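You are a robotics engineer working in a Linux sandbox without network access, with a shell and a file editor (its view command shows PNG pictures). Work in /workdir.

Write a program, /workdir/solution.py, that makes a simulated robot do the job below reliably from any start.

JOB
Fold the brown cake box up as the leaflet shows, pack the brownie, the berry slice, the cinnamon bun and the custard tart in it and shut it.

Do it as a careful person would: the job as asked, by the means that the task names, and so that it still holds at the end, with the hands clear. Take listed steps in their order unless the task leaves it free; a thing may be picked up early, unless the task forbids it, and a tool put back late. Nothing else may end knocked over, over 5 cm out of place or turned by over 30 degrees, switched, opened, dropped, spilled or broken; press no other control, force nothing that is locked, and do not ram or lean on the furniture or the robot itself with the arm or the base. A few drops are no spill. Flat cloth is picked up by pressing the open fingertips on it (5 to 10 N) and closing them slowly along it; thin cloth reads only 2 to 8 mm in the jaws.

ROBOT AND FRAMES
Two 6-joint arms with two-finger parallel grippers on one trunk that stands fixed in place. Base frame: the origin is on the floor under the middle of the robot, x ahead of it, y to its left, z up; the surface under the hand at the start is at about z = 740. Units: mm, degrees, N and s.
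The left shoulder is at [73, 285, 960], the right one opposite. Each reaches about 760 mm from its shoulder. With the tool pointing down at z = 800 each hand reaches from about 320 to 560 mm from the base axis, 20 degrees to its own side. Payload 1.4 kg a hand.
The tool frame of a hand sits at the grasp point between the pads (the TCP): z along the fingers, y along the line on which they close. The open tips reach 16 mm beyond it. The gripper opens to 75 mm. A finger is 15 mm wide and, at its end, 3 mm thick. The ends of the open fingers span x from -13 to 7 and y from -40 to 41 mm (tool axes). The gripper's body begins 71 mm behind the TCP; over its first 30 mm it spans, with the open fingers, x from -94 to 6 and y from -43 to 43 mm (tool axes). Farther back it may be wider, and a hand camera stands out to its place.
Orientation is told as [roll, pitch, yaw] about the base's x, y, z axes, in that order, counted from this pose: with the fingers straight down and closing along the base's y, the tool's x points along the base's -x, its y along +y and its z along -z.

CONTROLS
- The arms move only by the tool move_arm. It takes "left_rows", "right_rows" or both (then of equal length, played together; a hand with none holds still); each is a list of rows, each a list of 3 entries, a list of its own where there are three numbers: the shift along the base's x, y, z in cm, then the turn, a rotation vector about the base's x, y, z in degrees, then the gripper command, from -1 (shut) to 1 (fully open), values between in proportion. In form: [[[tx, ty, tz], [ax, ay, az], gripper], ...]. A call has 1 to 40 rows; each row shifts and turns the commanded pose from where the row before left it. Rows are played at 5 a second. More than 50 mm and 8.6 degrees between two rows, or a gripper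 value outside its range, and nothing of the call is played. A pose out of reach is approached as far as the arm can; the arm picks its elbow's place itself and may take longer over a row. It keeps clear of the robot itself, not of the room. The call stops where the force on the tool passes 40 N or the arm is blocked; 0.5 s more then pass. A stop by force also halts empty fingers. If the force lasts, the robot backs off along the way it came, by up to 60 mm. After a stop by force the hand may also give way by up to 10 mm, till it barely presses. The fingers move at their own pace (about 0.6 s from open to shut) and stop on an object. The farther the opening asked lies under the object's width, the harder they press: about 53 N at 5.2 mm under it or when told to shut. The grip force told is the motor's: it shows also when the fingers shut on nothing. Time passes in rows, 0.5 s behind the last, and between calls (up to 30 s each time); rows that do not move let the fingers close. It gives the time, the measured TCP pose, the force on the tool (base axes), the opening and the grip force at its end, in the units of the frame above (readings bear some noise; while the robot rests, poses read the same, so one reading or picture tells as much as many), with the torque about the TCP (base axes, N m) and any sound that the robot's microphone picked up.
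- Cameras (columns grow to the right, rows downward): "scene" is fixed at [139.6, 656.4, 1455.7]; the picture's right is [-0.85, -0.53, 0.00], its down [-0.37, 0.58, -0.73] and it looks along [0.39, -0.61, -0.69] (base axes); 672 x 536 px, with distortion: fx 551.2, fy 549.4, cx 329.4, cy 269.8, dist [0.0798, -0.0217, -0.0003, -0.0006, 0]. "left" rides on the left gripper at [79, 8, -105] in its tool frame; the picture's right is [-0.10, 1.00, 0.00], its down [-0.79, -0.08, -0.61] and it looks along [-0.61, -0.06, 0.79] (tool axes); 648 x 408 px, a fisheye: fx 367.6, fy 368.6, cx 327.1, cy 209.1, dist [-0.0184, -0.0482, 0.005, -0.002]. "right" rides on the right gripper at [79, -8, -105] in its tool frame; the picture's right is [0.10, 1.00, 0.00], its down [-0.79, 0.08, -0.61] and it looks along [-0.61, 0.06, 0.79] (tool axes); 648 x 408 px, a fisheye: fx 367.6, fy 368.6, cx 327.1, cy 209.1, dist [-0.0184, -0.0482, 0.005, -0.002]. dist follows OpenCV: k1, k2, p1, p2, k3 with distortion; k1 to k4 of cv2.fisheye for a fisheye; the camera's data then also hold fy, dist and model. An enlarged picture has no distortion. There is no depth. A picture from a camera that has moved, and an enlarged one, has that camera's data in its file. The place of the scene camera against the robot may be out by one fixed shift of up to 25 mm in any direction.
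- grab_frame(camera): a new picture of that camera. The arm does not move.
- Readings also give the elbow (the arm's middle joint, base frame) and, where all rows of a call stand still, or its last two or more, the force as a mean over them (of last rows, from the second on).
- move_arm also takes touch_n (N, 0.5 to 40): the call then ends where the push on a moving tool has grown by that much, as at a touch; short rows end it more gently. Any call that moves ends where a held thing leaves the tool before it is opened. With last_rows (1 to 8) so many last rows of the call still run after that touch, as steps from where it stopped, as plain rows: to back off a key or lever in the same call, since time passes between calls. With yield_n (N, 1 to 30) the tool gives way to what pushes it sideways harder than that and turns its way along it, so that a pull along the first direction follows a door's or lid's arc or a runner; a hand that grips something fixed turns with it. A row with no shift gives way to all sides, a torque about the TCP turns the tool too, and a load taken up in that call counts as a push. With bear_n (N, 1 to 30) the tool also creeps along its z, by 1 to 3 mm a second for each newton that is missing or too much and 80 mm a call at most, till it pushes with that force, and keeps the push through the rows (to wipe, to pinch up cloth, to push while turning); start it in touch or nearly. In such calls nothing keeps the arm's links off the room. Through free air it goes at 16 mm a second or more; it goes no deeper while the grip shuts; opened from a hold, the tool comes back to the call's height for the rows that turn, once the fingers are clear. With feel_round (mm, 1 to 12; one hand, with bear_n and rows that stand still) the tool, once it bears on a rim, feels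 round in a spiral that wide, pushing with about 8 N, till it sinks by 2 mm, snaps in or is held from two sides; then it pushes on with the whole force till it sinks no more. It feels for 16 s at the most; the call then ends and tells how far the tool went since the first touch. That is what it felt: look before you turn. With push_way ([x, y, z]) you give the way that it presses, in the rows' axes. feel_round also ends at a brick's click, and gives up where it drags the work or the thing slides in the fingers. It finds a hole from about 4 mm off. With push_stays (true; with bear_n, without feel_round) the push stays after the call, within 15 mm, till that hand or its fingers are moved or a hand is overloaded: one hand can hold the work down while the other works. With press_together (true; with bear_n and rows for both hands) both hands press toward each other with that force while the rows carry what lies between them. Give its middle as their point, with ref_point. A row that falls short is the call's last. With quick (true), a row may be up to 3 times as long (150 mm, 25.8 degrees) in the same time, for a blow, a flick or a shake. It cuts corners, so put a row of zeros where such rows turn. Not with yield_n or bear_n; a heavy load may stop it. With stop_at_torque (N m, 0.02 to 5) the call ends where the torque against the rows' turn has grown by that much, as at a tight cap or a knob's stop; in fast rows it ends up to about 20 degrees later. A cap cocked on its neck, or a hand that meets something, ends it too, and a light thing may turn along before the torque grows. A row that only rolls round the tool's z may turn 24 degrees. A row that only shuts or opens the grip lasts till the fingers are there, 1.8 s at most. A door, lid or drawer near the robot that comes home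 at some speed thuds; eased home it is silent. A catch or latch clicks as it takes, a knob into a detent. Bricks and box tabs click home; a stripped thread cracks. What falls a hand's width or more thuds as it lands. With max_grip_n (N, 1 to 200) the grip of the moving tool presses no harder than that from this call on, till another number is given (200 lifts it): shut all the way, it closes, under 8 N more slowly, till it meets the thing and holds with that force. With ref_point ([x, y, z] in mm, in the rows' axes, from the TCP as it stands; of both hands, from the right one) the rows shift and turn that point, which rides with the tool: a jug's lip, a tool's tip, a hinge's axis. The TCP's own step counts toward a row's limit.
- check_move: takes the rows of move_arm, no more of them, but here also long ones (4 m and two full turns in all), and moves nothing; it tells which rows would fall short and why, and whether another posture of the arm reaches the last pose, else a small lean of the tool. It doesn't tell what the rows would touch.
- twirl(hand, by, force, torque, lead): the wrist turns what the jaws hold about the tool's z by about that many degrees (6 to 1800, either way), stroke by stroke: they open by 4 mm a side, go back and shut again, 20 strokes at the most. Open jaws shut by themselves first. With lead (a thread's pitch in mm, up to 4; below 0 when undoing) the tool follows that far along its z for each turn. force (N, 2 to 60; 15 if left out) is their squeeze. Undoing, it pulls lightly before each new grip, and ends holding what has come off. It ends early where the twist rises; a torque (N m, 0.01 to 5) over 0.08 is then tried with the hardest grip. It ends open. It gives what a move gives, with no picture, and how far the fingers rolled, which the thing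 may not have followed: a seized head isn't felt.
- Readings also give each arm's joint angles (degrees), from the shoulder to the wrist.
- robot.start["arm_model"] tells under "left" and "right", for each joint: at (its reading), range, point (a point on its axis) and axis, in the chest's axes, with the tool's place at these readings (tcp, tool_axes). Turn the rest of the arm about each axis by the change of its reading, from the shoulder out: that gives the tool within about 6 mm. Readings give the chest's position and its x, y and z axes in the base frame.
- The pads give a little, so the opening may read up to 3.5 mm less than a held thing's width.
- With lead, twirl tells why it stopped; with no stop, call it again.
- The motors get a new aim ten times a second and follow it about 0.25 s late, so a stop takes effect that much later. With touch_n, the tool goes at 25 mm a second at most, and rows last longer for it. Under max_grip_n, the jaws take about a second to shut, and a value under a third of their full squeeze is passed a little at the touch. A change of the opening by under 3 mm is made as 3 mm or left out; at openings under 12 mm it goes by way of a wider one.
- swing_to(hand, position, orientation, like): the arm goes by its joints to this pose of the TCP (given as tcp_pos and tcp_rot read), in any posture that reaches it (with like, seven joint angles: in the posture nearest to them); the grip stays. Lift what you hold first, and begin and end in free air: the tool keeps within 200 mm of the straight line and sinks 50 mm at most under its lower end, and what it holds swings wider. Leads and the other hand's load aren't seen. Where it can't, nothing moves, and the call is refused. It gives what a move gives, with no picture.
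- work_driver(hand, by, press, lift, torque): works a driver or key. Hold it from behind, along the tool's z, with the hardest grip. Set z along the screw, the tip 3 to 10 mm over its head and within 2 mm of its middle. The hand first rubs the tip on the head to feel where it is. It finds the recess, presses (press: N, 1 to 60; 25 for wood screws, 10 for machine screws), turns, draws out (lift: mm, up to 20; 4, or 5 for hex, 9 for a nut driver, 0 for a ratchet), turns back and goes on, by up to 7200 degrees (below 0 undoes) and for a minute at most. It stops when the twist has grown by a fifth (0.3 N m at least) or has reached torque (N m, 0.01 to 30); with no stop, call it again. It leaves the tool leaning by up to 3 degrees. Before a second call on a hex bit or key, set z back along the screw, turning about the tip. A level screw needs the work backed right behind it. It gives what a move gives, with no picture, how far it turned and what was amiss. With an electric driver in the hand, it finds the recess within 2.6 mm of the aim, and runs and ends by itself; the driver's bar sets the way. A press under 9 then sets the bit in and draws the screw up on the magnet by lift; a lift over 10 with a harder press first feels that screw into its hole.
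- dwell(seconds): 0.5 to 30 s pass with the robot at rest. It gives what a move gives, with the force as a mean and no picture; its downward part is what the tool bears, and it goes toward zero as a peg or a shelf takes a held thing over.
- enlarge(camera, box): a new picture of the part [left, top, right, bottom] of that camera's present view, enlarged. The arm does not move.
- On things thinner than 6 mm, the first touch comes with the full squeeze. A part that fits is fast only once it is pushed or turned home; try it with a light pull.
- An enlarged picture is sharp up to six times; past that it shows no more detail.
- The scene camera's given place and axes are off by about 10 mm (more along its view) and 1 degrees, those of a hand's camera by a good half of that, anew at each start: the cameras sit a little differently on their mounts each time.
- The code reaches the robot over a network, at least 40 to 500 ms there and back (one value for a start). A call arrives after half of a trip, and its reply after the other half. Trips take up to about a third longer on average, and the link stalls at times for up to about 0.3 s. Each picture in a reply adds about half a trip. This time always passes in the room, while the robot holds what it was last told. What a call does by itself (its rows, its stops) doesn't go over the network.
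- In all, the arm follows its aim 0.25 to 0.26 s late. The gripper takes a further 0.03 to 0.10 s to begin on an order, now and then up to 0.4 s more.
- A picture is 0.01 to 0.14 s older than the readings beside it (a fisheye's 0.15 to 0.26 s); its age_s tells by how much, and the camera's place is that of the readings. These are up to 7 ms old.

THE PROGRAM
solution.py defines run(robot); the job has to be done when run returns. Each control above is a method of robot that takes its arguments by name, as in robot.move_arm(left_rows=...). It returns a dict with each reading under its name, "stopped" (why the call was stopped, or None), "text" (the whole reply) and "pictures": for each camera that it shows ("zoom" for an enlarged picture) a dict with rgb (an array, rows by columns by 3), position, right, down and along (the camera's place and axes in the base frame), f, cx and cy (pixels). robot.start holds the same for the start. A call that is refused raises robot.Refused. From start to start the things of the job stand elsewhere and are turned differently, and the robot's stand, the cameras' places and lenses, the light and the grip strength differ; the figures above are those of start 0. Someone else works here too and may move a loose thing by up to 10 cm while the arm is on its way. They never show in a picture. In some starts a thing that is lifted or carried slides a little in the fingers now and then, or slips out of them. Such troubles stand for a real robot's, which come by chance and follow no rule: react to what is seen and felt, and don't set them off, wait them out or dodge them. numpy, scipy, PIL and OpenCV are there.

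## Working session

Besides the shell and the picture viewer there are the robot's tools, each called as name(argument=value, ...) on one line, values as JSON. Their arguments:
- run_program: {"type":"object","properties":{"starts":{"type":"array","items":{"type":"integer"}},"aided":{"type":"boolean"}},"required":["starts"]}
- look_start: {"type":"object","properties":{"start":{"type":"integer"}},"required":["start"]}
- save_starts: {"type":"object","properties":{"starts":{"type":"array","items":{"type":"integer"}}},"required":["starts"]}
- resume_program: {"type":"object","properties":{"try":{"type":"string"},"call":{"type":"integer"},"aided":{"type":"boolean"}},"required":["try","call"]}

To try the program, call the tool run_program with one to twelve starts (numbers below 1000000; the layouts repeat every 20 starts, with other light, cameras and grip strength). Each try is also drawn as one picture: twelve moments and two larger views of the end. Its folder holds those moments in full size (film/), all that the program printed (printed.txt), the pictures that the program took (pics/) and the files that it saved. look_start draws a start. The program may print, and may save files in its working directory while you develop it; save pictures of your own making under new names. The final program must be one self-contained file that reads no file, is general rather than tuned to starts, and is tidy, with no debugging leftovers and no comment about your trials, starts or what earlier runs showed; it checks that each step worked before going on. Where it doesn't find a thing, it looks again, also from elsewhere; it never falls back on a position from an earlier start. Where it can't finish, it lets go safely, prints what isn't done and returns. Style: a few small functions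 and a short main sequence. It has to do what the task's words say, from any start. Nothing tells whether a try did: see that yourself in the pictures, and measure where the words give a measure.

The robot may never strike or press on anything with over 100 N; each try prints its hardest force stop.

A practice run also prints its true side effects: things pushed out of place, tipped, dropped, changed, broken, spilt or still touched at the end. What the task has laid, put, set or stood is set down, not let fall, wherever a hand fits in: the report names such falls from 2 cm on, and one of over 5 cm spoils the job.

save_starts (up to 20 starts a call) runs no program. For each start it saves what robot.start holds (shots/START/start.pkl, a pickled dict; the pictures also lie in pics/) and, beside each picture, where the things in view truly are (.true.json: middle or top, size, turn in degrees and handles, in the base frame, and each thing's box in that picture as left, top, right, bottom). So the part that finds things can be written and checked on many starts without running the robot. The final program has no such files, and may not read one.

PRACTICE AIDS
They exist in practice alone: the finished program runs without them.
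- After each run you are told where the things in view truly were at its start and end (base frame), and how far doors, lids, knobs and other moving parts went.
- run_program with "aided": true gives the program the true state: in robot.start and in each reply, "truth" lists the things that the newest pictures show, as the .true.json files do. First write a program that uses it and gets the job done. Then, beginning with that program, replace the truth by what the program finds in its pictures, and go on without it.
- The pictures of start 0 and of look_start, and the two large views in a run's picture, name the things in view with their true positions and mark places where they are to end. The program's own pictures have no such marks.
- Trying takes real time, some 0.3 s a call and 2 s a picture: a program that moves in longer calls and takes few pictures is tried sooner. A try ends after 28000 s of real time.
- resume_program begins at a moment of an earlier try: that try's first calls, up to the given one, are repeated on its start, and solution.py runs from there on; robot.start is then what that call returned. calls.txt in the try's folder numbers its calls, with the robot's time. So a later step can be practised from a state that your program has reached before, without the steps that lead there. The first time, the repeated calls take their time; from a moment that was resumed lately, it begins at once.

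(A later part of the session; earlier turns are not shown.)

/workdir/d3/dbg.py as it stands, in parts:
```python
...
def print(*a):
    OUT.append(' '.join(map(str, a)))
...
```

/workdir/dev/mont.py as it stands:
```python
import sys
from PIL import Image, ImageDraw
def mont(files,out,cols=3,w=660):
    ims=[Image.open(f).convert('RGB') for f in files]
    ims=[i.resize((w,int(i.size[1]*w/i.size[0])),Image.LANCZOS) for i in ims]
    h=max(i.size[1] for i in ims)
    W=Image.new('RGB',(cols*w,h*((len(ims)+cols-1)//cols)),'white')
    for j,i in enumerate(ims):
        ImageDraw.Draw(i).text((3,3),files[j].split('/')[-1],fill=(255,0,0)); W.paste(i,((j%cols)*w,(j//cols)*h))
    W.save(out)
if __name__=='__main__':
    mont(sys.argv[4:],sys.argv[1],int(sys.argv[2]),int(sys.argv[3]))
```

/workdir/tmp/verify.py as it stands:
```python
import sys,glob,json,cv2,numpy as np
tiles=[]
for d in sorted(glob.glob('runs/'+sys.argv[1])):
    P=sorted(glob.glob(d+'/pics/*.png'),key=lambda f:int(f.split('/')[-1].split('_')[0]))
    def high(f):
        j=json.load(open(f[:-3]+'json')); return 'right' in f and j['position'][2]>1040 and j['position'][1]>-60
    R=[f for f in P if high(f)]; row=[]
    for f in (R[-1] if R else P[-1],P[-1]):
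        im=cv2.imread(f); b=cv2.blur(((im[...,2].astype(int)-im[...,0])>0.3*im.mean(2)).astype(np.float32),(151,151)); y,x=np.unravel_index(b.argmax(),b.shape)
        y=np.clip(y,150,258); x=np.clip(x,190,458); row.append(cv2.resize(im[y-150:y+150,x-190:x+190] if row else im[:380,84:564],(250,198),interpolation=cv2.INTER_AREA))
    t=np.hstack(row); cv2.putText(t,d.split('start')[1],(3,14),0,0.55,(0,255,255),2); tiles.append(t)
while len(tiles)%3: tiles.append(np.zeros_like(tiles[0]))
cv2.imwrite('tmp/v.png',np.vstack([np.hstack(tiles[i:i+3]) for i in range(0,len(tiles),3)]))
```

run_program(starts=[350,351,352,353,354,355,356,357,358,359])

```text
start 350: the program ran to its end; ended at 1322 s after 620 calls; force stops 1, the hardest at 40 N; side effects: none; picture: runs/111_start350/film.png
truly, at the start (base frame, mm): brown cake box middle [368.0, 164.0, 741.0], turned 2.0 degrees; brownie middle [612.0, -214.0, 759.0], turned -116.0 degrees; brown cake box inside top [368.0, 166.0, 743.0], turned 2.0 degrees; berry slice middle [570.0, -293.0, 759.0], turned -122.0 degrees; cinnamon bun middle [529.0, -170.0, 761.0], turned -99.0 degrees; custard tart middle [488.0, -248.0, 759.0], turned -119.0 degrees; brown cake box left front ear middle [260.0, 43.0, 741.0], turned to -0.0 degrees (shut 90.0, open 0.0); brown cake box left side middle [256.0, 160.0, 741.0], turned to 0.0 degrees (shut 90.0, open 0.0); brown cake box front wall middle [372.0, 47.0, 741.0], turned to -0.0 degrees (shut 90.0, open 0.0); brown cake box wall top middle [373.0, 18.0, 741.0], turned to -0.0 degrees (shut 90.0, open 0.0); brown cake box inner wall middle [374.0, -10.0, 741.0], turned to -0.0 degrees (shut 90.0, open 0.0); brown cake box right front ear middle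 [484.0, 51.0, 741.0], turned to -0.0 degrees (shut 90.0, open 0.0); brown cake box left back ear middle [252.0, 277.0, 741.0], turned to 0.0 degrees (shut 90.0, open 0.0); brown cake box right side middle [480.0, 168.0, 741.0], turned to 0.0 degrees (shut 90.0, open 0.0); brown cake box back wall middle [364.0, 282.0, 741.0], turned to -0.0 degrees (shut 90.0, open 0.0); brown cake box right back ear middle [476.0, 285.0, 741.0], turned to 0.0 degrees (shut 90.0, open 0.0)
truly, at the end (base frame, mm): brown cake box left back ear middle [382.0, 199.0, 767.0], turned to 89.5 degrees (shut 90.0, open 0.0)
truly, parts that move: brown cake box left front ear turns from 90 (shut) to 0 (open) degrees: -0 at the start, -0 to 164.5 on the way, 89.6 at the end; brown cake box left side turns from 90 (shut) to 0 (open) degrees: 0 at the start, 0 to 131.3 on the way, 90 at the end; brown cake box front wall turns from 90 (shut) to 0 (open) degrees: -0 at the start, -0 to 90.7 on the way, 89.5 at the end; brown cake box wall top turns from 90 (shut) to 0 (open) degrees: -0 at the start, -0 to 98 on the way, 85.2 at the end; brown cake box inner wall turns from 90 (shut) to 0 (open) degrees: -0 at the start, -0 to 108.8 on the way, 93.9 at the end; brown cake box right front ear turns from 90 (shut) to 0 (open) degrees: -0 at the start, -25.1 to 160.7 on the way, 89.6 at the end; brown cake box left back ear turns from 90 (shut) to 0 (open) degrees: 0 at the start, 0 to 165.9 on the way, 89.5 at the end; brown cake box right side turns from 90 (shut) to 0 (open) degrees: 0 at the start, 0 to 149.2 on the way, 89.6 at the end
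Another try to raise the left side wall: the left hand ran into something.
Another try to pack a cake: the berry slice is not where it was.
The box is folded, packed and shut.

start 351: the program ran to its end; ended at 1336 s after 625 calls; force stops 1, the hardest at 40 N; side effects: none; picture: runs/111_start351/film.png
truly, at the start (base frame, mm): brown cake box middle [282.0, 141.0, 741.0], turned -10.0 degrees; brownie middle [297.0, -278.0, 759.0], turned 138.0 degrees; brown cake box inside top [282.0, 143.0, 743.0], turned -10.0 degrees; berry slice middle [234.0, -215.0, 759.0], turned 132.0 degrees; cinnamon bun middle [363.0, -211.0, 761.0], turned 155.0 degrees; custard tart middle [300.0, -150.0, 759.0], turned 135.0 degrees; serving slate middle [298.0, -213.0, 744.0], turned 135.0 degrees; brown cake box right side middle [392.0, 121.0, 741.0], turned to 0.0 degrees (shut 90.0, open 0.0); brown cake box front wall middle [261.0, 25.0, 741.0], turned to -0.0 degrees (shut 90.0, open 0.0); brown cake box right front ear middle [372.0, 6.0, 741.0], turned to -0.0 degrees (shut 90.0, open 0.0); brown cake box wall top middle [256.0, -3.0, 741.0], turned to -0.0 degrees (shut 90.0, open 0.0); brown cake box inner wall middle [251.0, -31.0, 741.0], turned to 0.0 degrees (shut 90.0, open 0.0); brown cake box left side middle [171.0, 161.0, 741.0], turned to 0.0 degrees (shut 90.0, open 0.0); brown cake box back wall middle [302.0, 256.0, 741.0], turned to -0.0 degrees (shut 90.0, open 0.0); brown cake box right back ear middle [413.0, 236.0, 741.0], turned to 0.0 degrees (shut 90.0, open 0.0); brown cake box left front ear middle [151.0, 45.0, 741.0], turned to -0.0 degrees (shut 90.0, open 0.0)
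truly, at the end (base frame, mm): serving slate middle [298.0, -213.0, 744.0], turned 135.0 degrees; brown cake box back wall middle [411.0, 195.0, 767.0], turned to 87.7 degrees (shut 90.0, open 0.0)
truly, parts that move: brown cake box right side turns from 90 (shut) to 0 (open) degrees: 0 at the start, 0 to 148.6 on the way, 89.6 at the end; brown cake box front wall turns from 90 (shut) to 0 (open) degrees: -0 at the start, -0 to 90.6 on the way, 89.5 at the end; brown cake box right front ear turns from 90 (shut) to 0 (open) degrees: -0 at the start, -23.3 to 161.1 on the way, 89.6 at the end; brown cake box wall top turns from 90 (shut) to 0 (open) degrees: -0 at the start, -0 to 98.1 on the way, 83.7 at the end; brown cake box inner wall turns from 90 (shut) to 0 (open) degrees: 0 at the start, 0 to 105.2 on the way, 95.5 at the end; brown cake box left side turns from 90 (shut) to 0 (open) degrees: 0 at the start, 0 to 133.6 on the way, 89.6 at the end; brown cake box back wall turns from 90 (shut) to 0 (open) degrees: -0 at the start, -0.9 to 90.5 on the way, 87.7 at the end; brown cake box right back ear turns from 90 (shut) to 0 (open) degrees: 0 at the start, -23.4 to 160.8 on the way, 89.5 at the end
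Another try to raise the right side wall: the left hand ran into something.
The box is folded, packed and shut.

start 352: the program ran to its end; ended at 1602 s after 737 calls; force stops 0; side effects: custard tart broken; picture: runs/111_start352/film.png
truly, at the start (base frame, mm): brown cake box middle [398.0, 190.0, 741.0], turned -8.0 degrees; brownie middle [411.0, -222.0, 759.0], turned 86.0 degrees; brown cake box inside top [398.0, 192.0, 743.0], turned -8.0 degrees; berry slice middle [421.0, -134.0, 759.0], turned 80.0 degrees; cinnamon bun middle [505.0, -232.0, 761.0], turned 103.0 degrees; custard tart middle [513.0, -145.0, 759.0], turned 83.0 degrees; brown cake box left front ear middle [270.0, 90.0, 741.0], turned to -0.0 degrees (shut 90.0, open 0.0); brown cake box front wall middle [381.0, 74.0, 741.0], turned to -0.0 degrees (shut 90.0, open 0.0); brown cake box wall top middle [377.0, 45.0, 741.0], turned to -0.0 degrees (shut 90.0, open 0.0); brown cake box left side middle [287.0, 206.0, 741.0], turned to 0.0 degrees (shut 90.0, open 0.0); brown cake box inner wall middle [373.0, 17.0, 741.0], turned to 0.0 degrees (shut 90.0, open 0.0); brown cake box right front ear middle [492.0, 57.0, 741.0], turned to -0.0 degrees (shut 90.0, open 0.0); brown cake box right side middle [509.0, 174.0, 741.0], turned to 0.0 degrees (shut 90.0, open 0.0); serving slate middle [462.0, -183.0, 744.0], turned 83.0 degrees; brown cake box left back ear middle [305.0, 322.0, 741.0], turned to 0.0 degrees (shut 90.0, open 0.0); brown cake box back wall middle [415.0, 306.0, 741.0], turned to -0.0 degrees (shut 90.0, open 0.0)
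truly, at the end (base frame, mm): brown cake box left back ear middle [419.0, 198.0, 767.0], turned to 89.5 degrees (shut 90.0, open 0.0)
truly, parts that move: brown cake box left front ear turns from 90 (shut) to 0 (open) degrees: -0 at the start, -0 to 166.3 on the way, 89.6 at the end; brown cake box front wall turns from 90 (shut) to 0 (open) degrees: -0 at the start, -0 to 90.5 on the way, 89.5 at the end; brown cake box wall top turns from 90 (shut) to 0 (open) degrees: -0 at the start, -0 to 98.2 on the way, 85.6 at the end; brown cake box left side turns from 90 (shut) to 0 (open) degrees: 0 at the start, 0 to 129.1 on the way, 89.9 at the end; brown cake box inner wall turns from 90 (shut) to 0 (open) degrees: 0 at the start, 0 to 108.1 on the way, 93.6 at the end; brown cake box right front ear turns from 90 (shut) to 0 (open) degrees: -0 at the start, -24.1 to 165.3 on the way, 89.6 at the end; brown cake box right side turns from 90 (shut) to 0 (open) degrees: 0 at the start, 0 to 148.8 on the way, 89.6 at the end; brown cake box left back ear turns from 90 (shut) to 0 (open) degrees: 0 at the start, 0 to 166.2 on the way, 89.5 at the end
Another try to pack a cake: the cake is not in the hand.
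Another try to pack a cake: the cinnamon bun is not where it was.
The box is folded, packed and shut.

start 353: the program ran to its end; ended at 1149 s after 569 calls; force stops 0; side effects: none; picture: runs/111_start353/film.png
truly, at the start (base frame, mm): brown cake box middle [431.0, 239.0, 741.0], turned 26.0 degrees; brownie middle [615.0, -184.0, 759.0], turned 179.0 degrees; brown cake box inside top [430.0, 240.0, 743.0], turned 26.0 degrees; berry slice middle [526.0, -178.0, 759.0], turned 173.0 degrees; cinnamon bun middle [621.0, -90.0, 761.0], turned -164.0 degrees; custard tart middle [533.0, -86.0, 759.0], turned 176.0 degrees; brown cake box left front ear middle [382.0, 84.0, 741.0], turned to -0.0 degrees (shut 90.0, open 0.0); brown cake box left side middle [330.0, 189.0, 741.0], turned to 0.0 degrees (shut 90.0, open 0.0); brown cake box left back ear middle [279.0, 294.0, 741.0], turned to 0.0 degrees (shut 90.0, open 0.0); brown cake box front wall middle [482.0, 133.0, 741.0], turned to -0.0 degrees (shut 90.0, open 0.0); brown cake box wall top middle [495.0, 107.0, 741.0], turned to -0.0 degrees (shut 90.0, open 0.0); brown cake box inner wall middle [508.0, 82.0, 741.0], turned to -0.0 degrees (shut 90.0, open 0.0); serving slate middle [573.0, -135.0, 744.0], turned 176.0 degrees; brown cake box back wall middle [379.0, 344.0, 741.0], turned to -0.0 degrees (shut 90.0, open 0.0); brown cake box left lid wing middle [237.0, 403.0, 741.0], turned to 0.0 degrees (shut 90.0, open 0.0); brown cake box right front ear middle [583.0, 182.0, 741.0], turned to -0.0 degrees (shut 90.0, open 0.0)
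truly, at the end (base frame, mm): brown cake box left back ear middle [376.0, 199.0, 767.0], turned to 89.5 degrees (shut 90.0, open 0.0)
truly, parts that move: brown cake box left front ear turns from 90 (shut) to 0 (open) degrees: -0 at the start, -0 to 166.5 on the way, 89.6 at the end; brown cake box left side turns from 90 (shut) to 0 (open) degrees: 0 at the start, 0 to 130.6 on the way, 89.6 at the end; brown cake box left back ear turns from 90 (shut) to 0 (open) degrees: 0 at the start, 0 to 166.1 on the way, 89.5 at the end; brown cake box front wall turns from 90 (shut) to 0 (open) degrees: -0 at the start, -0 to 90.7 on the way, 89.5 at the end; brown cake box wall top turns from 90 (shut) to 0 (open) degrees: -0 at the start, -0 to 97.9 on the way, 84.4 at the end; brown cake box inner wall turns from 90 (shut) to 0 (open) degrees: -0 at the start, -0 to 109.6 on the way, 94.8 at the end; brown cake box back wall turns from 90 (shut) to 0 (open) degrees: -0 at the start, -1.8 to 90.5 on the way, 87.7 at the end; brown cake box left lid wing turns from 90 (shut) to 0 (open) degrees: 0 at the start, 0 to 172 on the way, 97.1 at the end
The box is folded, packed and shut.

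start 354: the program ran to its end; ended at 1179 s after 547 calls; force stops 0; side effects: none; picture: runs/111_start354/film.png
truly, at the start (base frame, mm): brown cake box middle [407.0, 114.0, 741.0], turned 32.0 degrees; brownie middle [585.0, -319.0, 759.0], turned 25.0 degrees; brown cake box inside top [406.0, 115.0, 743.0], turned 32.0 degrees; berry slice middle [667.0, -284.0, 759.0], turned 19.0 degrees; cinnamon bun middle [622.0, -405.0, 761.0], turned 42.0 degrees; custard tart middle [703.0, -370.0, 759.0], turned 22.0 degrees; brown cake box left side middle [312.0, 55.0, 741.0], turned to 0.0 degrees (shut 90.0, open 0.0); brown cake box left front ear middle [374.0, -45.0, 741.0], turned to -0.0 degrees (shut 90.0, open 0.0); brown cake box left back ear middle [250.0, 154.0, 741.0], turned to 0.0 degrees (shut 90.0, open 0.0); brown cake box front wall middle [469.0, 14.0, 741.0], turned to -0.0 degrees (shut 90.0, open 0.0); brown cake box wall top middle [484.0, -11.0, 741.0], turned to -0.0 degrees (shut 90.0, open 0.0); brown cake box back wall middle [345.0, 213.0, 741.0], turned to -0.0 degrees (shut 90.0, open 0.0); brown cake box inner wall middle [499.0, -35.0, 741.0], turned to -0.0 degrees (shut 90.0, open 0.0); brown cake box left lid wing middle [198.0, 258.0, 741.0], turned to 0.0 degrees (shut 90.0, open 0.0); brown cake box right side middle [502.0, 173.0, 741.0], turned to -0.0 degrees (shut 90.0, open 0.0); brown cake box right front ear middle [564.0, 73.0, 741.0], turned to -0.0 degrees (shut 90.0, open 0.0)
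truly, at the end (base frame, mm): brown cake box left back ear middle [361.0, 208.0, 767.0], turned to 89.6 degrees (shut 90.0, open 0.0)
truly, parts that move: brown cake box left side turns from 90 (shut) to 0 (open) degrees: 0 at the start, 0 to 132.2 on the way, 89.6 at the end; brown cake box left front ear turns from 90 (shut) to 0 (open) degrees: -0 at the start, -0 to 162.4 on the way, 89.6 at the end; brown cake box left back ear turns from 90 (shut) to 0 (open) degrees: 0 at the start, 0 to 165.5 on the way, 89.6 at the end; brown cake box front wall turns from 90 (shut) to 0 (open) degrees: -0 at the start, -0 to 90.8 on the way, 89.5 at the end; brown cake box wall top turns from 90 (shut) to 0 (open) degrees: -0 at the start, -0 to 98 on the way, 85 at the end; brown cake box back wall turns from 90 (shut) to 0 (open) degrees: -0 at the start, -1.9 to 90.5 on the way, 87.7 at the end; brown cake box inner wall turns from 90 (shut) to 0 (open) degrees: -0 at the start, -0 to 108.9 on the way, 94.1 at the end; brown cake box left lid wing turns from 90 (shut) to 0 (open) degrees: 0 at the start, 0 to 172 on the way, 96.1 at the end
The box is folded, packed and shut.

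start 355: the program ran to its end; ended at 1205 s after 516 calls; force stops 0; side effects: none; picture: runs/111_start355/film.png
truly, at the start (base frame, mm): brown cake box middle [407.0, 178.0, 741.0], turned 9.0 degrees; brownie middle [573.0, -217.0, 759.0], turned 178.0 degrees; brown cake box inside top [407.0, 180.0, 743.0], turned 9.0 degrees; berry slice middle [484.0, -211.0, 759.0], turned 172.0 degrees; cinnamon bun middle [579.0, -124.0, 761.0], turned -165.0 degrees; custard tart middle [491.0, -119.0, 759.0], turned 175.0 degrees; brown cake box left front ear middle [315.0, 45.0, 741.0], turned to -0.0 degrees (shut 90.0, open 0.0); brown cake box left side middle [297.0, 161.0, 741.0], turned to 0.0 degrees (shut 90.0, open 0.0); brown cake box front wall middle [425.0, 62.0, 741.0], turned to -0.0 degrees (shut 90.0, open 0.0); brown cake box wall top middle [430.0, 34.0, 741.0], turned to -0.0 degrees (shut 90.0, open 0.0); brown cake box inner wall middle [434.0, 6.0, 741.0], turned to 0.0 degrees (shut 90.0, open 0.0); brown cake box left back ear middle [279.0, 276.0, 741.0], turned to 0.0 degrees (shut 90.0, open 0.0); brown cake box back wall middle [389.0, 294.0, 741.0], turned to -0.0 degrees (shut 90.0, open 0.0); brown cake box right front ear middle [536.0, 80.0, 741.0], turned to -0.0 degrees (shut 90.0, open 0.0); brown cake box right side middle [518.0, 196.0, 741.0], turned to 0.0 degrees (shut 90.0, open 0.0); brown cake box left lid wing middle [271.0, 392.0, 741.0], turned to 0.0 degrees (shut 90.0, open 0.0)
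truly, at the end (base frame, mm): brown cake box left back ear middle [380.0, 191.0, 767.0], turned to 89.5 degrees (shut 90.0, open 0.0)
truly, parts that move: brown cake box left front ear turns from 90 (shut) to 0 (open) degrees: -0 at the start, -0 to 164 on the way, 89.6 at the end; brown cake box left side turns from 90 (shut) to 0 (open) degrees: 0 at the start, 0 to 129.5 on the way, 89.8 at the end; brown cake box front wall turns from 90 (shut) to 0 (open) degrees: -0 at the start, -0 to 90.6 on the way, 89.5 at the end; brown cake box wall top turns from 90 (shut) to 0 (open) degrees: -0 at the start, -0 to 98.2 on the way, 85.6 at the end; brown cake box inner wall turns from 90 (shut) to 0 (open) degrees: 0 at the start, 0 to 108.8 on the way, 93.5 at the end; brown cake box left back ear turns from 90 (shut) to 0 (open) degrees: 0 at the start, 0 to 164.8 on the way, 89.5 at the end; brown cake box back wall turns from 90 (shut) to 0 (open) degrees: -0 at the start, -2.1 to 90.5 on the way, 87.7 at the end; brown cake box right front ear turns from 90 (shut) to 0 (open) degrees: -0 at the start, -25.1 to 163.1 on the way, 89.6 at the end
The box is folded, packed and shut.

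start 356: the program ran to its end; ended at 1303 s after 628 calls; force stops 0; side effects: none; picture: runs/111_start356/film.png
truly, at the start (base frame, mm): brown cake box middle [338.0, 130.0, 741.0], turned -20.0 degrees; brownie middle [301.0, -254.0, 759.0], turned 14.0 degrees; brown cake box inside top [339.0, 131.0, 743.0], turned -20.0 degrees; berry slice middle [388.0, -236.0, 759.0], turned 8.0 degrees; cinnamon bun middle [320.0, -346.0, 761.0], turned 31.0 degrees; custard tart middle [406.0, -327.0, 759.0], turned 11.0 degrees; brown cake box wall top middle [289.0, -8.0, 741.0], turned to -0.0 degrees (shut 90.0, open 0.0); brown cake box front wall middle [299.0, 19.0, 741.0], turned to -0.0 degrees (shut 90.0, open 0.0); brown cake box inner wall middle [280.0, -35.0, 741.0], turned to 0.0 degrees (shut 90.0, open 0.0); brown cake box left front ear middle [193.0, 57.0, 741.0], turned to -0.0 degrees (shut 90.0, open 0.0); brown cake box right front ear middle [404.0, -19.0, 741.0], turned to -0.0 degrees (shut 90.0, open 0.0); brown cake box left side middle [233.0, 168.0, 741.0], turned to 0.0 degrees (shut 90.0, open 0.0); serving slate middle [354.0, -290.0, 744.0], turned 11.0 degrees; brown cake box right side middle [444.0, 92.0, 741.0], turned to 0.0 degrees (shut 90.0, open 0.0); brown cake box back wall middle [378.0, 240.0, 741.0], turned to -0.0 degrees (shut 90.0, open 0.0); brown cake box left back ear middle [272.0, 277.0, 741.0], turned to 0.0 degrees (shut 90.0, open 0.0)
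truly, at the end (base frame, mm): serving slate middle [354.0, -290.0, 744.0], turned 11.0 degrees; brown cake box left back ear middle [356.0, 186.0, 767.0], turned to 89.5 degrees (shut 90.0, open 0.0)
truly, parts that move: brown cake box wall top turns from 90 (shut) to 0 (open) degrees: -0 at the start, -0 to 98.2 on the way, 84.3 at the end; brown cake box front wall turns from 90 (shut) to 0 (open) degrees: -0 at the start, -0 to 90.7 on the way, 89.5 at the end; brown cake box inner wall turns from 90 (shut) to 0 (open) degrees: 0 at the start, 0 to 108.7 on the way, 94.9 at the end; brown cake box left front ear turns from 90 (shut) to 0 (open) degrees: -0 at the start, -0 to 165.9 on the way, 89.6 at the end; brown cake box right front ear turns from 90 (shut) to 0 (open) degrees: -0 at the start, -25.4 to 162.8 on the way, 89.6 at the end; brown cake box left side turns from 90 (shut) to 0 (open) degrees: 0 at the start, 0 to 131.9 on the way, 90.1 at the end; brown cake box right side turns from 90 (shut) to 0 (open) degrees: 0 at the start, 0 to 149.4 on the way, 89.6 at the end; brown cake box back wall turns from 90 (shut) to 0 (open) degrees: -0 at the start, -1.2 to 90.5 on the way, 87.7 at the end
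Another try to fold a wing in: the left hand does not see the box.
The box is folded, packed and shut.

start 357: the program ran to its end; ended at 1470 s after 739 calls; force stops 2, the hardest at 41 N; side effects: none; picture: runs/111_start357/film.png
truly, at the start (base frame, mm): brown cake box middle [431.0, 278.0, 741.0], turned -24.0 degrees; brownie middle [533.0, -55.0, 759.0], turned -95.0 degrees; brown cake box inside top [432.0, 279.0, 743.0], turned -24.0 degrees; berry slice middle [521.0, -143.0, 759.0], turned -101.0 degrees; cinnamon bun middle [440.0, -42.0, 761.0], turned -78.0 degrees; custard tart middle [429.0, -130.0, 759.0], turned -98.0 degrees; brown cake box left front ear middle [281.0, 217.0, 741.0], turned to -0.0 degrees (shut 90.0, open 0.0); brown cake box inner wall middle [359.0, 119.0, 741.0], turned to 0.0 degrees (shut 90.0, open 0.0); brown cake box wall top middle [371.0, 145.0, 741.0], turned to -0.0 degrees (shut 90.0, open 0.0); brown cake box front wall middle [383.0, 171.0, 741.0], turned to -0.0 degrees (shut 90.0, open 0.0); brown cake box left side middle [329.0, 324.0, 741.0], turned to 0.0 degrees (shut 90.0, open 0.0); brown cake box right front ear middle [484.0, 124.0, 741.0], turned to -0.0 degrees (shut 90.0, open 0.0); brown cake box right side middle [533.0, 231.0, 741.0], turned to 0.0 degrees (shut 90.0, open 0.0); brown cake box left back ear middle [378.0, 430.0, 741.0], turned to 0.0 degrees (shut 90.0, open 0.0); brown cake box back wall middle [480.0, 384.0, 741.0], turned to -0.0 degrees (shut 90.0, open 0.0); serving slate middle [481.0, -93.0, 744.0], turned -98.0 degrees
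truly, at the end (base frame, mm): brown cake box middle [426.0, 125.0, 741.0], turned -4.0 degrees; brown cake box left back ear middle [375.0, 217.0, 767.0], turned to 89.5 degrees (shut 90.0, open 0.0); brown cake box back wall middle [433.0, 217.0, 767.0], turned to 87.7 degrees (shut 90.0, open 0.0)
truly, parts that move: brown cake box left front ear turns from 90 (shut) to 0 (open) degrees: -0 at the start, -1 to 165.8 on the way, 89.6 at the end; brown cake box inner wall turns from 90 (shut) to 0 (open) degrees: 0 at the start, -2 to 108.2 on the way, 96.4 at the end; brown cake box wall top turns from 90 (shut) to 0 (open) degrees: -0 at the start, -2.4 to 98.4 on the way, 82.8 at the end; brown cake box front wall turns from 90 (shut) to 0 (open) degrees: -0 at the start, -0 to 90.7 on the way, 89.5 at the end; brown cake box left side turns from 90 (shut) to 0 (open) degrees: 0 at the start, 0 to 134.7 on the way, 89.6 at the end; brown cake box right front ear turns from 90 (shut) to 0 (open) degrees: -0 at the start, -25.4 to 161.9 on the way, 89.6 at the end; brown cake box right side turns from 90 (shut) to 0 (open) degrees: 0 at the start, 0 to 149.4 on the way, 89.6 at the end; brown cake box left back ear turns from 90 (shut) to 0 (open) degrees: 0 at the start, -1 to 165.9 on the way, 89.5 at the end
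Another try to raise the right side wall: the left hand ran into something.
Another try to raise the right side wall: the left hand ran into something.
Another try to raise the left side wall: there is no room to work.
Another try to raise the left side wall: there is no room to work.
Another try to raise the left side wall: there is no room to work.
Another try to raise the left side wall: there is no room to work.
Another try to raise the left side wall: there is no room to work.
The box is folded, packed and shut.

start 358: the program ran to its end; ended at 1359 s after 611 calls; force stops 1, the hardest at 40 N; side effects: none; picture: runs/111_start358/film.png
truly, at the start (base frame, mm): brown cake box middle [376.0, 256.0, 741.0], turned 8.0 degrees; brownie middle [597.0, -202.0, 759.0], turned -157.0 degrees; brown cake box inside top [376.0, 258.0, 743.0], turned 8.0 degrees; berry slice middle [513.0, -233.0, 759.0], turned -163.0 degrees; cinnamon bun middle [564.0, -114.0, 761.0], turned -140.0 degrees; custard tart middle [482.0, -145.0, 759.0], turned -160.0 degrees; brown cake box front wall middle [392.0, 140.0, 741.0], turned to -0.0 degrees (shut 90.0, open 0.0); brown cake box wall top middle [396.0, 111.0, 741.0], turned to -0.0 degrees (shut 90.0, open 0.0); brown cake box left front ear middle [281.0, 124.0, 741.0], turned to -0.0 degrees (shut 90.0, open 0.0); brown cake box inner wall middle [400.0, 83.0, 741.0], turned to 0.0 degrees (shut 90.0, open 0.0); brown cake box left side middle [265.0, 241.0, 741.0], turned to 0.0 degrees (shut 90.0, open 0.0); brown cake box right front ear middle [503.0, 155.0, 741.0], turned to -0.0 degrees (shut 90.0, open 0.0); brown cake box right side middle [487.0, 271.0, 741.0], turned to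 0.0 degrees (shut 90.0, open 0.0); brown cake box back wall middle [360.0, 372.0, 741.0], turned to -0.0 degrees (shut 90.0, open 0.0); brown cake box left back ear middle [249.0, 356.0, 741.0], turned to 0.0 degrees (shut 90.0, open 0.0); brown cake box right back ear middle [471.0, 387.0, 741.0], turned to 0.0 degrees (shut 90.0, open 0.0)
truly, at the end (base frame, mm): brown cake box left back ear middle [352.0, 192.0, 767.0], turned to 89.5 degrees (shut 90.0, open 0.0)
truly, parts that move: brown cake box front wall turns from 90 (shut) to 0 (open) degrees: -0 at the start, -0 to 90.6 on the way, 89.5 at the end; brown cake box wall top turns from 90 (shut) to 0 (open) degrees: -0 at the start, -0 to 98 on the way, 83 at the end; brown cake box left front ear turns from 90 (shut) to 0 (open) degrees: -0 at the start, -0 to 161.7 on the way, 89.6 at the end; brown cake box inner wall turns from 90 (shut) to 0 (open) degrees: 0 at the start, 0 to 109.6 on the way, 96.2 at the end; brown cake box left side turns from 90 (shut) to 0 (open) degrees: 0 at the start, 0 to 134 on the way, 89.6 at the end; brown cake box right front ear turns from 90 (shut) to 0 (open) degrees: -0 at the start, -24.3 to 161.8 on the way, 89.6 at the end; brown cake box right side turns from 90 (shut) to 0 (open) degrees: 0 at the start, 0 to 149.1 on the way, 89.6 at the end; brown cake box back wall turns from 90 (shut) to 0 (open) degrees: -0 at the start, -1.5 to 90.5 on the way, 87.7 at the end
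Another try to raise the right side wall: the left hand ran into something.
The box is folded, packed and shut.

start 359: the program ran to its end; ended at 1245 s after 624 calls; force stops 0; side effects: none; picture: runs/111_start359/film.png
truly, at the start (base frame, mm): brown cake box middle [423.0, 152.0, 741.0], turned 28.0 degrees; brownie middle [651.0, -125.0, 759.0], turned -81.0 degrees; brown cake box inside top [422.0, 153.0, 743.0], turned 28.0 degrees; berry slice middle [662.0, -214.0, 759.0], turned -87.0 degrees; cinnamon bun middle [558.0, -136.0, 761.0], turned -64.0 degrees; custard tart middle [569.0, -224.0, 759.0], turned -84.0 degrees; brown cake box left side middle [324.0, 99.0, 741.0], turned to 0.0 degrees (shut 90.0, open 0.0); brown cake box left back ear middle [269.0, 202.0, 741.0], turned to 0.0 degrees (shut 90.0, open 0.0); brown cake box left front ear middle [379.0, -5.0, 741.0], turned to -0.0 degrees (shut 90.0, open 0.0); brown cake box back wall middle [368.0, 255.0, 741.0], turned to -0.0 degrees (shut 90.0, open 0.0); brown cake box front wall middle [478.0, 48.0, 741.0], turned to -0.0 degrees (shut 90.0, open 0.0); brown cake box wall top middle [491.0, 23.0, 741.0], turned to -0.0 degrees (shut 90.0, open 0.0); brown cake box inner wall middle [504.0, -3.0, 741.0], turned to -0.0 degrees (shut 90.0, open 0.0); brown cake box left lid wing middle [224.0, 310.0, 741.0], turned to 0.0 degrees (shut 90.0, open 0.0); brown cake box right side middle [522.0, 204.0, 741.0], turned to -0.0 degrees (shut 90.0, open 0.0); brown cake box lid middle [315.0, 354.0, 741.0], turned to 0.0 degrees (shut 90.0, open 0.0)
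truly, at the end (base frame, mm): 
truly, parts that move: brown cake box left side turns from 90 (shut) to 0 (open) degrees: 0 at the start, 0 to 131.1 on the way, 89.6 at the end; brown cake box left back ear turns from 90 (shut) to 0 (open) degrees: 0 at the start, 0 to 165.8 on the way, 89.5 at the end; brown cake box left front ear turns from 90 (shut) to 0 (open) degrees: -0 at the start, -0 to 163.6 on the way, 89.6 at the end; brown cake box back wall turns from 90 (shut) to 0 (open) degrees: -0 at the start, -1.5 to 90.5 on the way, 87.7 at the end; brown cake box front wall turns from 90 (shut) to 0 (open) degrees: -0 at the start, -0.1 to 90.7 on the way, 89.5 at the end; brown cake box wall top turns from 90 (shut) to 0 (open) degrees: -0 at the start, -0 to 97.9 on the way, 84 at the end; brown cake box inner wall turns from 90 (shut) to 0 (open) degrees: -0 at the start, -0 to 108.9 on the way, 95.2 at the end; brown cake box left lid wing turns from 90 (shut) to 0 (open) degrees: 0 at the start, 0 to 172 on the way, 95.8 at the end
The box is folded, packed and shut.
```

```bash
cd /workdir; python3 tmp/verify.py '111_*'; cat > tmp/tl.py <<'E'
import sys,glob
d='runs/'+sys.argv[1]
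L=[l.split() for l in open(d+'/calls.txt')]
t=[float(l[1]) for l in L]; n=len(L)
P=sorted((f.split('/')[-1][:-4] for f in glob.glob(d+'/pics/*.png')),key=lambda f:int(f.split('_')[0]))
G=[i for i,l in enumerate(L) if l[3]=='grab_frame']; name=dict(zip(G[::-1],P[::-1]))
a,b=int(sys.argv[2]),int(sys.argv[3])
print(' '.join(('\n%s:%s'%(l[0],name.get(i)) if l[3]=='grab_frame' else '%.1f'%(t[i]-t[i-1])) for i,l in enumerate(L) if a<=i<b))
E
python3 tmp/tl.py 111_start352 555 712
```

```text
4.7 3.5 2.8 
559:615_right 2.7 
561:617_right 1.9 
563:619_right 1.9 
565:621_right 3.4 
567:623_right 7.0 2.1 
570:626_right 1.2 0.9 0.9 1.7 0.9 5.2 1.9 0.9 6.1 2.9 3.6 
582:638_right 2.7 
584:640_right 2.1 
586:642_right 9.2 
588:645_right 9.2 
590:647_right 3.2 2.1 
593:650_right 2.8 2.6 
596:653_right 2.8 
598:655_right 2.0 
600:657_right 9.2 
602:659_right 9.3 
604:661_right 8.5 2.1 
607:664_right 1.2 0.9 0.8 0.9 1.7 0.9 0.9 0.9 0.9 5.3 1.9 3.9 1.0 0.9 0.8 0.9 2.4 0.9 0.9 0.9 1.3 2.1 2.0 4.8 
632:690_right 2.7 
634:692_right 2.1 
636:694_right 9.2 
638:696_right 9.3 
640:698_right 8.8 2.0 
643:702_right 1.1 1.7 0.9 4.9 1.8 4.0 2.1 1.3 2.1 1.9 5.4 
655:714_right 2.9 
657:716_right 2.1 
659:718_right 9.1 
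661:720_right 9.3 
663:722_right 4.6 2.0 
666:725_right 1.1 1.8 0.8 0.9 5.3 1.9 3.9 0.9 2.1 0.9 0.9 1.3 2.1 1.9 5.1 
682:742_right 2.8 
684:744_right 5.6 2.1 
687:747_right 1.2 1.6 0.9 0.9 5.1 1.9 4.1 0.9 0.9 2.1 1.0 0.8 1.1 0.9 1.3 2.0 1.9 3.6 
706:766_right 2.8 
708:768_right 2.0 3.2 
711:771_left 1.9
```

View /workdir/tmp/v.png

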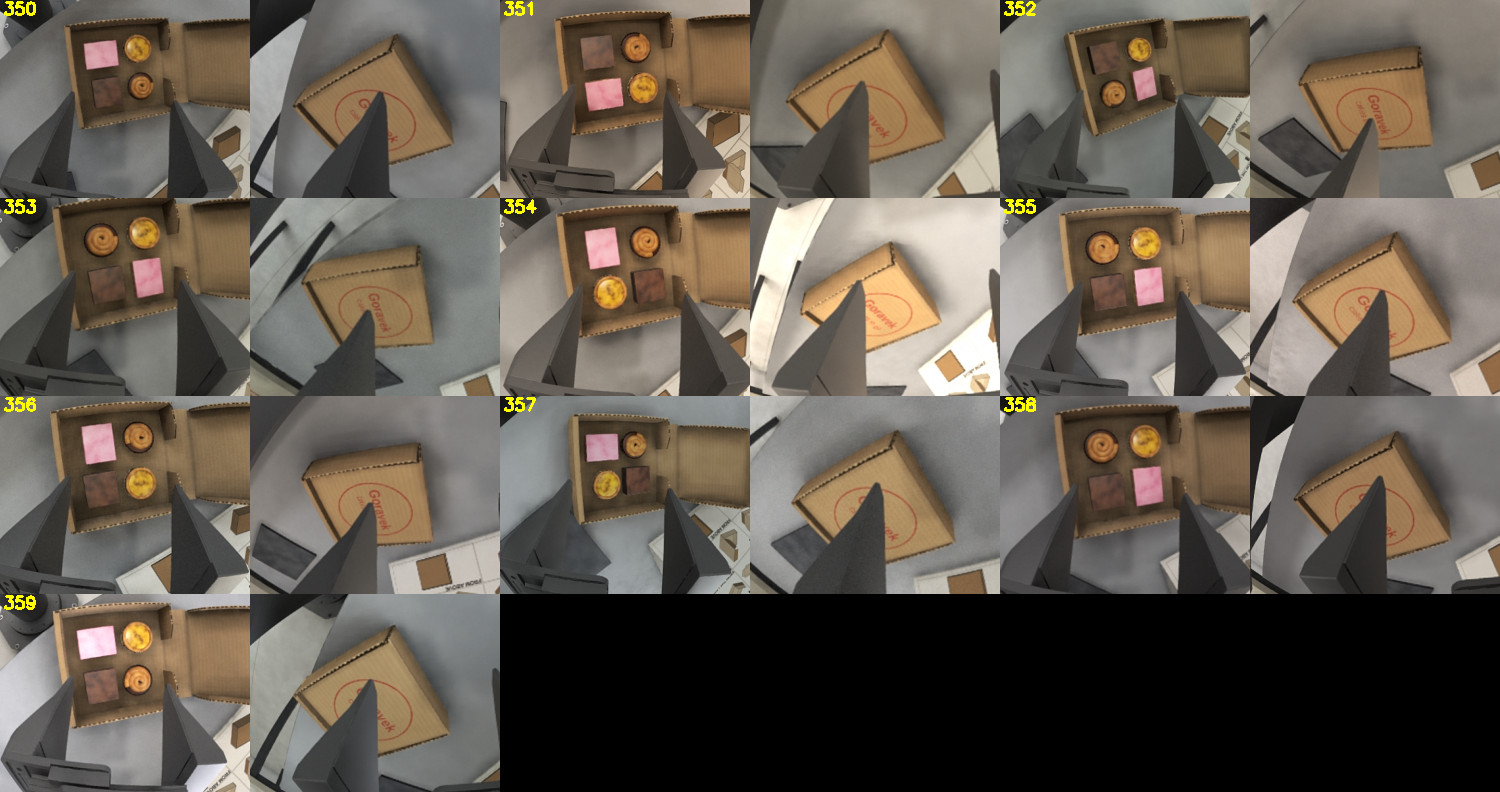

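```bash
cd /workdir && python3 dev/mont.py tmp/m.png 3 500 runs/111_start352/pics/{623,626,640,647,650,664}_right.png
```

```text
(no output)
```

View /workdir/tmp/m.png

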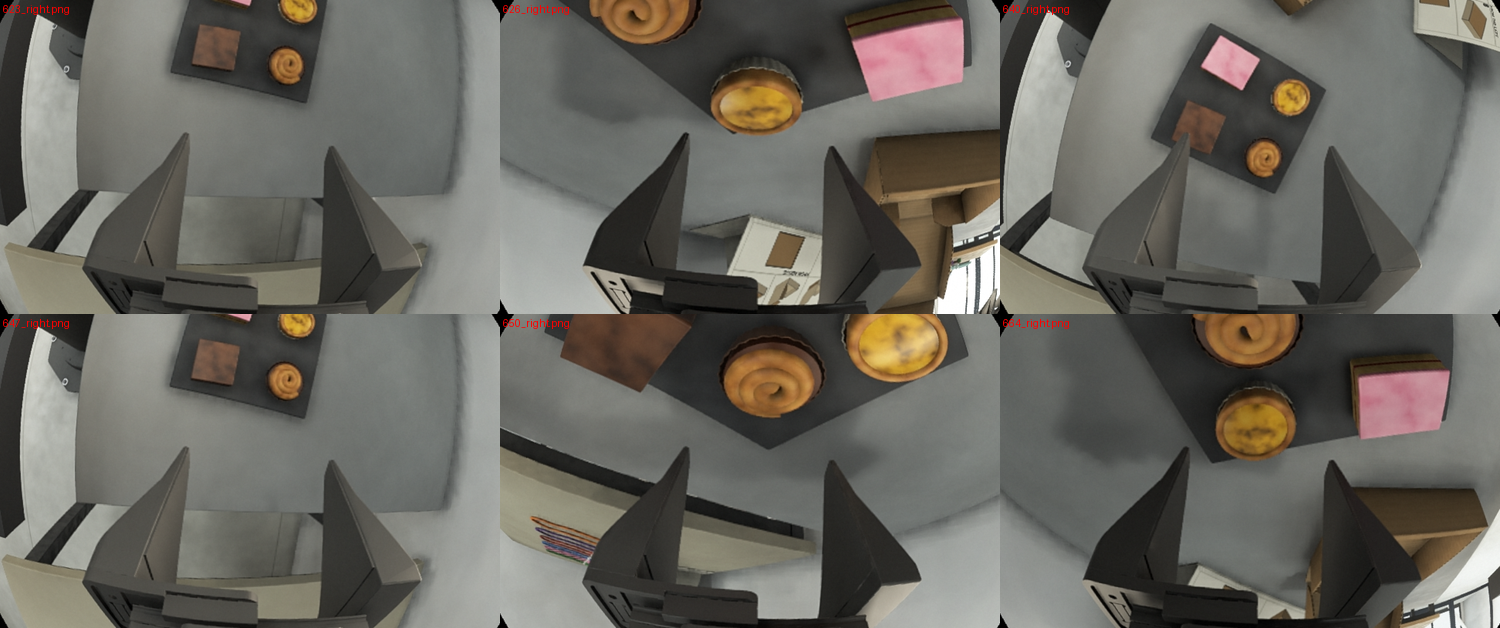

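```bash
cd /workdir && cat > solution.py <<'E'
import numpy as np
def run(robot):
    def s(r): return '%.1f/%.1f' % (r['right_width'], r['right_gripper_force']) + ('!' if r.get('stopped') else '')
    def go(ws, **k):
        return robot.move_arm(right_rows=[[[0, 0, 0], [0, 0, 0], w / 37.5 - 1] for w in ws], **k)
    for cap in (3, 200):
        for i in range(8):
            go([75] * 3, max_grip_n=200)
            w, out = 57 + i * 0.4, []
            while w > 40:
                r = go([w] * (3 if out else 9), max_grip_n=cap); out.append('%.1f>' % w + s(r))
                if r['right_gripper_force'] > 1: break
                w -= 3.1
            print(cap, *out)
    go([75] * 3, max_grip_n=200)
E
```

```text
(no output)
```

resume_program(try="111_start352", call=575)

```text
start 352: the program ran to its end; ended at 1366 s after 82 calls; force stops 0; side effects: none; picture: runs/112_start352/film.png
truly, at the start (base frame, mm): brown cake box middle [398.0, 190.0, 741.0], turned -8.0 degrees; brownie middle [411.0, -222.0, 759.0], turned 86.0 degrees; brown cake box inside top [398.0, 192.0, 743.0], turned -8.0 degrees; berry slice middle [421.0, -134.0, 759.0], turned 80.0 degrees; cinnamon bun middle [505.0, -232.0, 761.0], turned 103.0 degrees; custard tart middle [513.0, -145.0, 759.0], turned 83.0 degrees; brown cake box left front ear middle [270.0, 90.0, 741.0], turned to -0.0 degrees (shut 90.0, open 0.0); brown cake box front wall middle [381.0, 74.0, 741.0], turned to -0.0 degrees (shut 90.0, open 0.0); brown cake box wall top middle [377.0, 45.0, 741.0], turned to -0.0 degrees (shut 90.0, open 0.0); brown cake box left side middle [287.0, 206.0, 741.0], turned to 0.0 degrees (shut 90.0, open 0.0); brown cake box inner wall middle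 [373.0, 17.0, 741.0], turned to 0.0 degrees (shut 90.0, open 0.0); brown cake box right front ear middle [492.0, 57.0, 741.0], turned to -0.0 degrees (shut 90.0, open 0.0); brown cake box right side middle [509.0, 174.0, 741.0], turned to 0.0 degrees (shut 90.0, open 0.0); serving slate middle [462.0, -183.0, 744.0], turned 83.0 degrees; brown cake box left back ear middle [305.0, 322.0, 741.0], turned to 0.0 degrees (shut 90.0, open 0.0); brown cake box back wall middle [415.0, 306.0, 741.0], turned to -0.0 degrees (shut 90.0, open 0.0)
truly, at the end (base frame, mm): brown cake box middle [435.0, 91.0, 741.0], turned -25.0 degrees; brownie middle [411.0, -222.0, 759.0], turned 86.0 degrees; brown cake box inside top [436.0, 93.0, 743.0], turned -25.0 degrees; berry slice middle [421.0, -134.0, 759.0], turned 80.0 degrees; cinnamon bun middle [505.0, -232.0, 761.0], turned 103.0 degrees; custard tart middle [513.0, -145.0, 759.0], turned 83.0 degrees; serving slate middle [462.0, -183.0, 744.0], turned 83.0 degrees; brown cake box right front ear middle [450.0, -13.0, 767.0], turned to 89.6 degrees (shut 90.0, open 0.0); brown cake box front wall middle [396.0, 8.0, 767.0], turned to 89.5 degrees (shut 90.0, open 0.0); brown cake box wall top middle [398.0, 11.0, 793.0], turned to 85.6 degrees (shut 90.0, open 0.0); brown cake box inner wall middle [399.0, 15.0, 768.0], turned to 93.6 degrees (shut 90.0, open 0.0); brown cake box right side middle [514.0, 54.0, 767.0], turned to 89.1 degrees (shut 90.0, open 0.0); brown cake box left front ear middle [346.0, 36.0, 767.0], turned to 89.6 degrees (shut 90.0, open 0.0); brown cake box right back ear middle [526.0, 146.0, 767.0], turned to 90.4 degrees (shut 90.0, open 0.0); brown cake box left side middle [357.0, 128.0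, 767.0], turned to 89.9 degrees (shut 90.0, open 0.0); brown cake box back wall middle [485.0, 196.0, 749.0], turned to 16.5 degrees (shut 90.0, open 0.0)
truly, parts that move: brown cake box left front ear turns from 90 (shut) to 0 (open) degrees: -0 at the start, -0 to 166.3 on the way, 89.6 at the end; brown cake box front wall turns from 90 (shut) to 0 (open) degrees: -0 at the start, -0 to 90.5 on the way, 89.5 at the end; brown cake box wall top turns from 90 (shut) to 0 (open) degrees: -0 at the start, -0 to 98.2 on the way, 85.6 at the end; brown cake box left side turns from 90 (shut) to 0 (open) degrees: 0 at the start, 0 to 129.1 on the way, 89.9 at the end; brown cake box inner wall turns from 90 (shut) to 0 (open) degrees: 0 at the start, 0 to 108.1 on the way, 93.6 at the end; brown cake box right front ear turns from 90 (shut) to 0 (open) degrees: -0 at the start, -24.1 to 165.3 on the way, 89.6 at the end; brown cake box right side turns from 90 (shut) to 0 (open) degrees: 0 at the start, 0 to 148.8 on the way, 89.1 at the end; brown cake box left back ear turns from 90 (shut) to 0 (open) degrees: 0 at the start, 0 to 166.2 on the way, 89.8 at the end
3 57.0>55.6/0.0 53.9>52.7/0.5 50.8>50.8/1.2
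3 57.4>56.5/0.1 54.3>52.7/0.5 51.2>51.1/0.7 48.1>46.8/3.1!
3 57.8>56.7/0.0 54.7>53.6/0.0 51.6>50.9/0.9 48.5>44.1/25.1
3 58.2>57.1/0.0 55.1>54.0/0.0 52.0>51.1/0.9 48.9>48.8/1.5
3 58.6>56.9/0.1 55.5>53.8/0.0 52.4>50.9/0.9 49.3>49.0/0.0 46.2>46.1/3.3!
3 59.0>59.9/0.1 55.9>54.0/0.1 52.8>51.5/0.3 49.7>49.7/1.4
3 59.4>59.8/0.0 56.3>56.7/0.0 53.2>53.6/0.1 50.1>47.5/2.9!
3 59.8>59.9/0.0 56.7>57.1/0.0 53.6>54.0/0.0 50.5>47.9/3.0!
200 57.0>56.9/0.1 53.9>53.8/0.0 50.8>50.9/0.7 47.7>47.3/2.4!
200 57.4>57.1/0.0 54.3>54.0/0.0 51.2>51.1/0.2 48.1>47.5/2.6!
200 57.8>57.4/0.1 54.7>54.5/0.1 51.6>51.7/0.4 48.5>47.9/2.3!
200 58.2>58.0/0.0 55.1>54.9/0.0 52.0>52.0/0.5 48.9>48.2/2.1!
200 58.6>59.0/0.0 55.5>56.0/0.0 52.4>52.0/0.2 49.3>49.3/1.4!
200 59.0>59.0/0.0 55.9>56.0/0.1 52.8>52.9/0.1 49.7>47.0/3.2!
200 59.4>59.0/0.2 56.3>56.0/0.0 53.2>52.9/0.1 50.1>50.2/0.7! 47.0>46.6/2.7!
200 59.8>59.8/0.1 56.7>56.7/0.1 53.6>53.6/0.0 50.5>50.8/2.1!
```

```bash
cd /workdir && cat > solution.py <<'E'
import numpy as np
def run(robot):
    def go(w, n):
        for k in range(4):
            r = robot.move_arm(right_rows=[[[0, 0, 0], [0, 0, 0], w / 37.5 - 1]] * n, max_grip_n=200)
            if not r['stopped']: break
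        return r, k
    rng = np.random.default_rng(1)
    for limit, count in ((1.0, 40), (2.0, 20), (3.0, 12), (4.0, 6)):
        out = []
        for i in range(count):
            w = 57 + rng.uniform(0, 3.2)
            go(w, 3)
            while w > 36:
                w -= 3.2
                r, k = go(w, 3)
                if r['right_gripper_force'] > limit: break
            out.append('%.1f>%.1f/%.1f' % (w, r['right_width'], r['right_gripper_force']) + '!' * k)
        print(limit, *out)
    go(75, 3)
E
```

```text
(no output)
```

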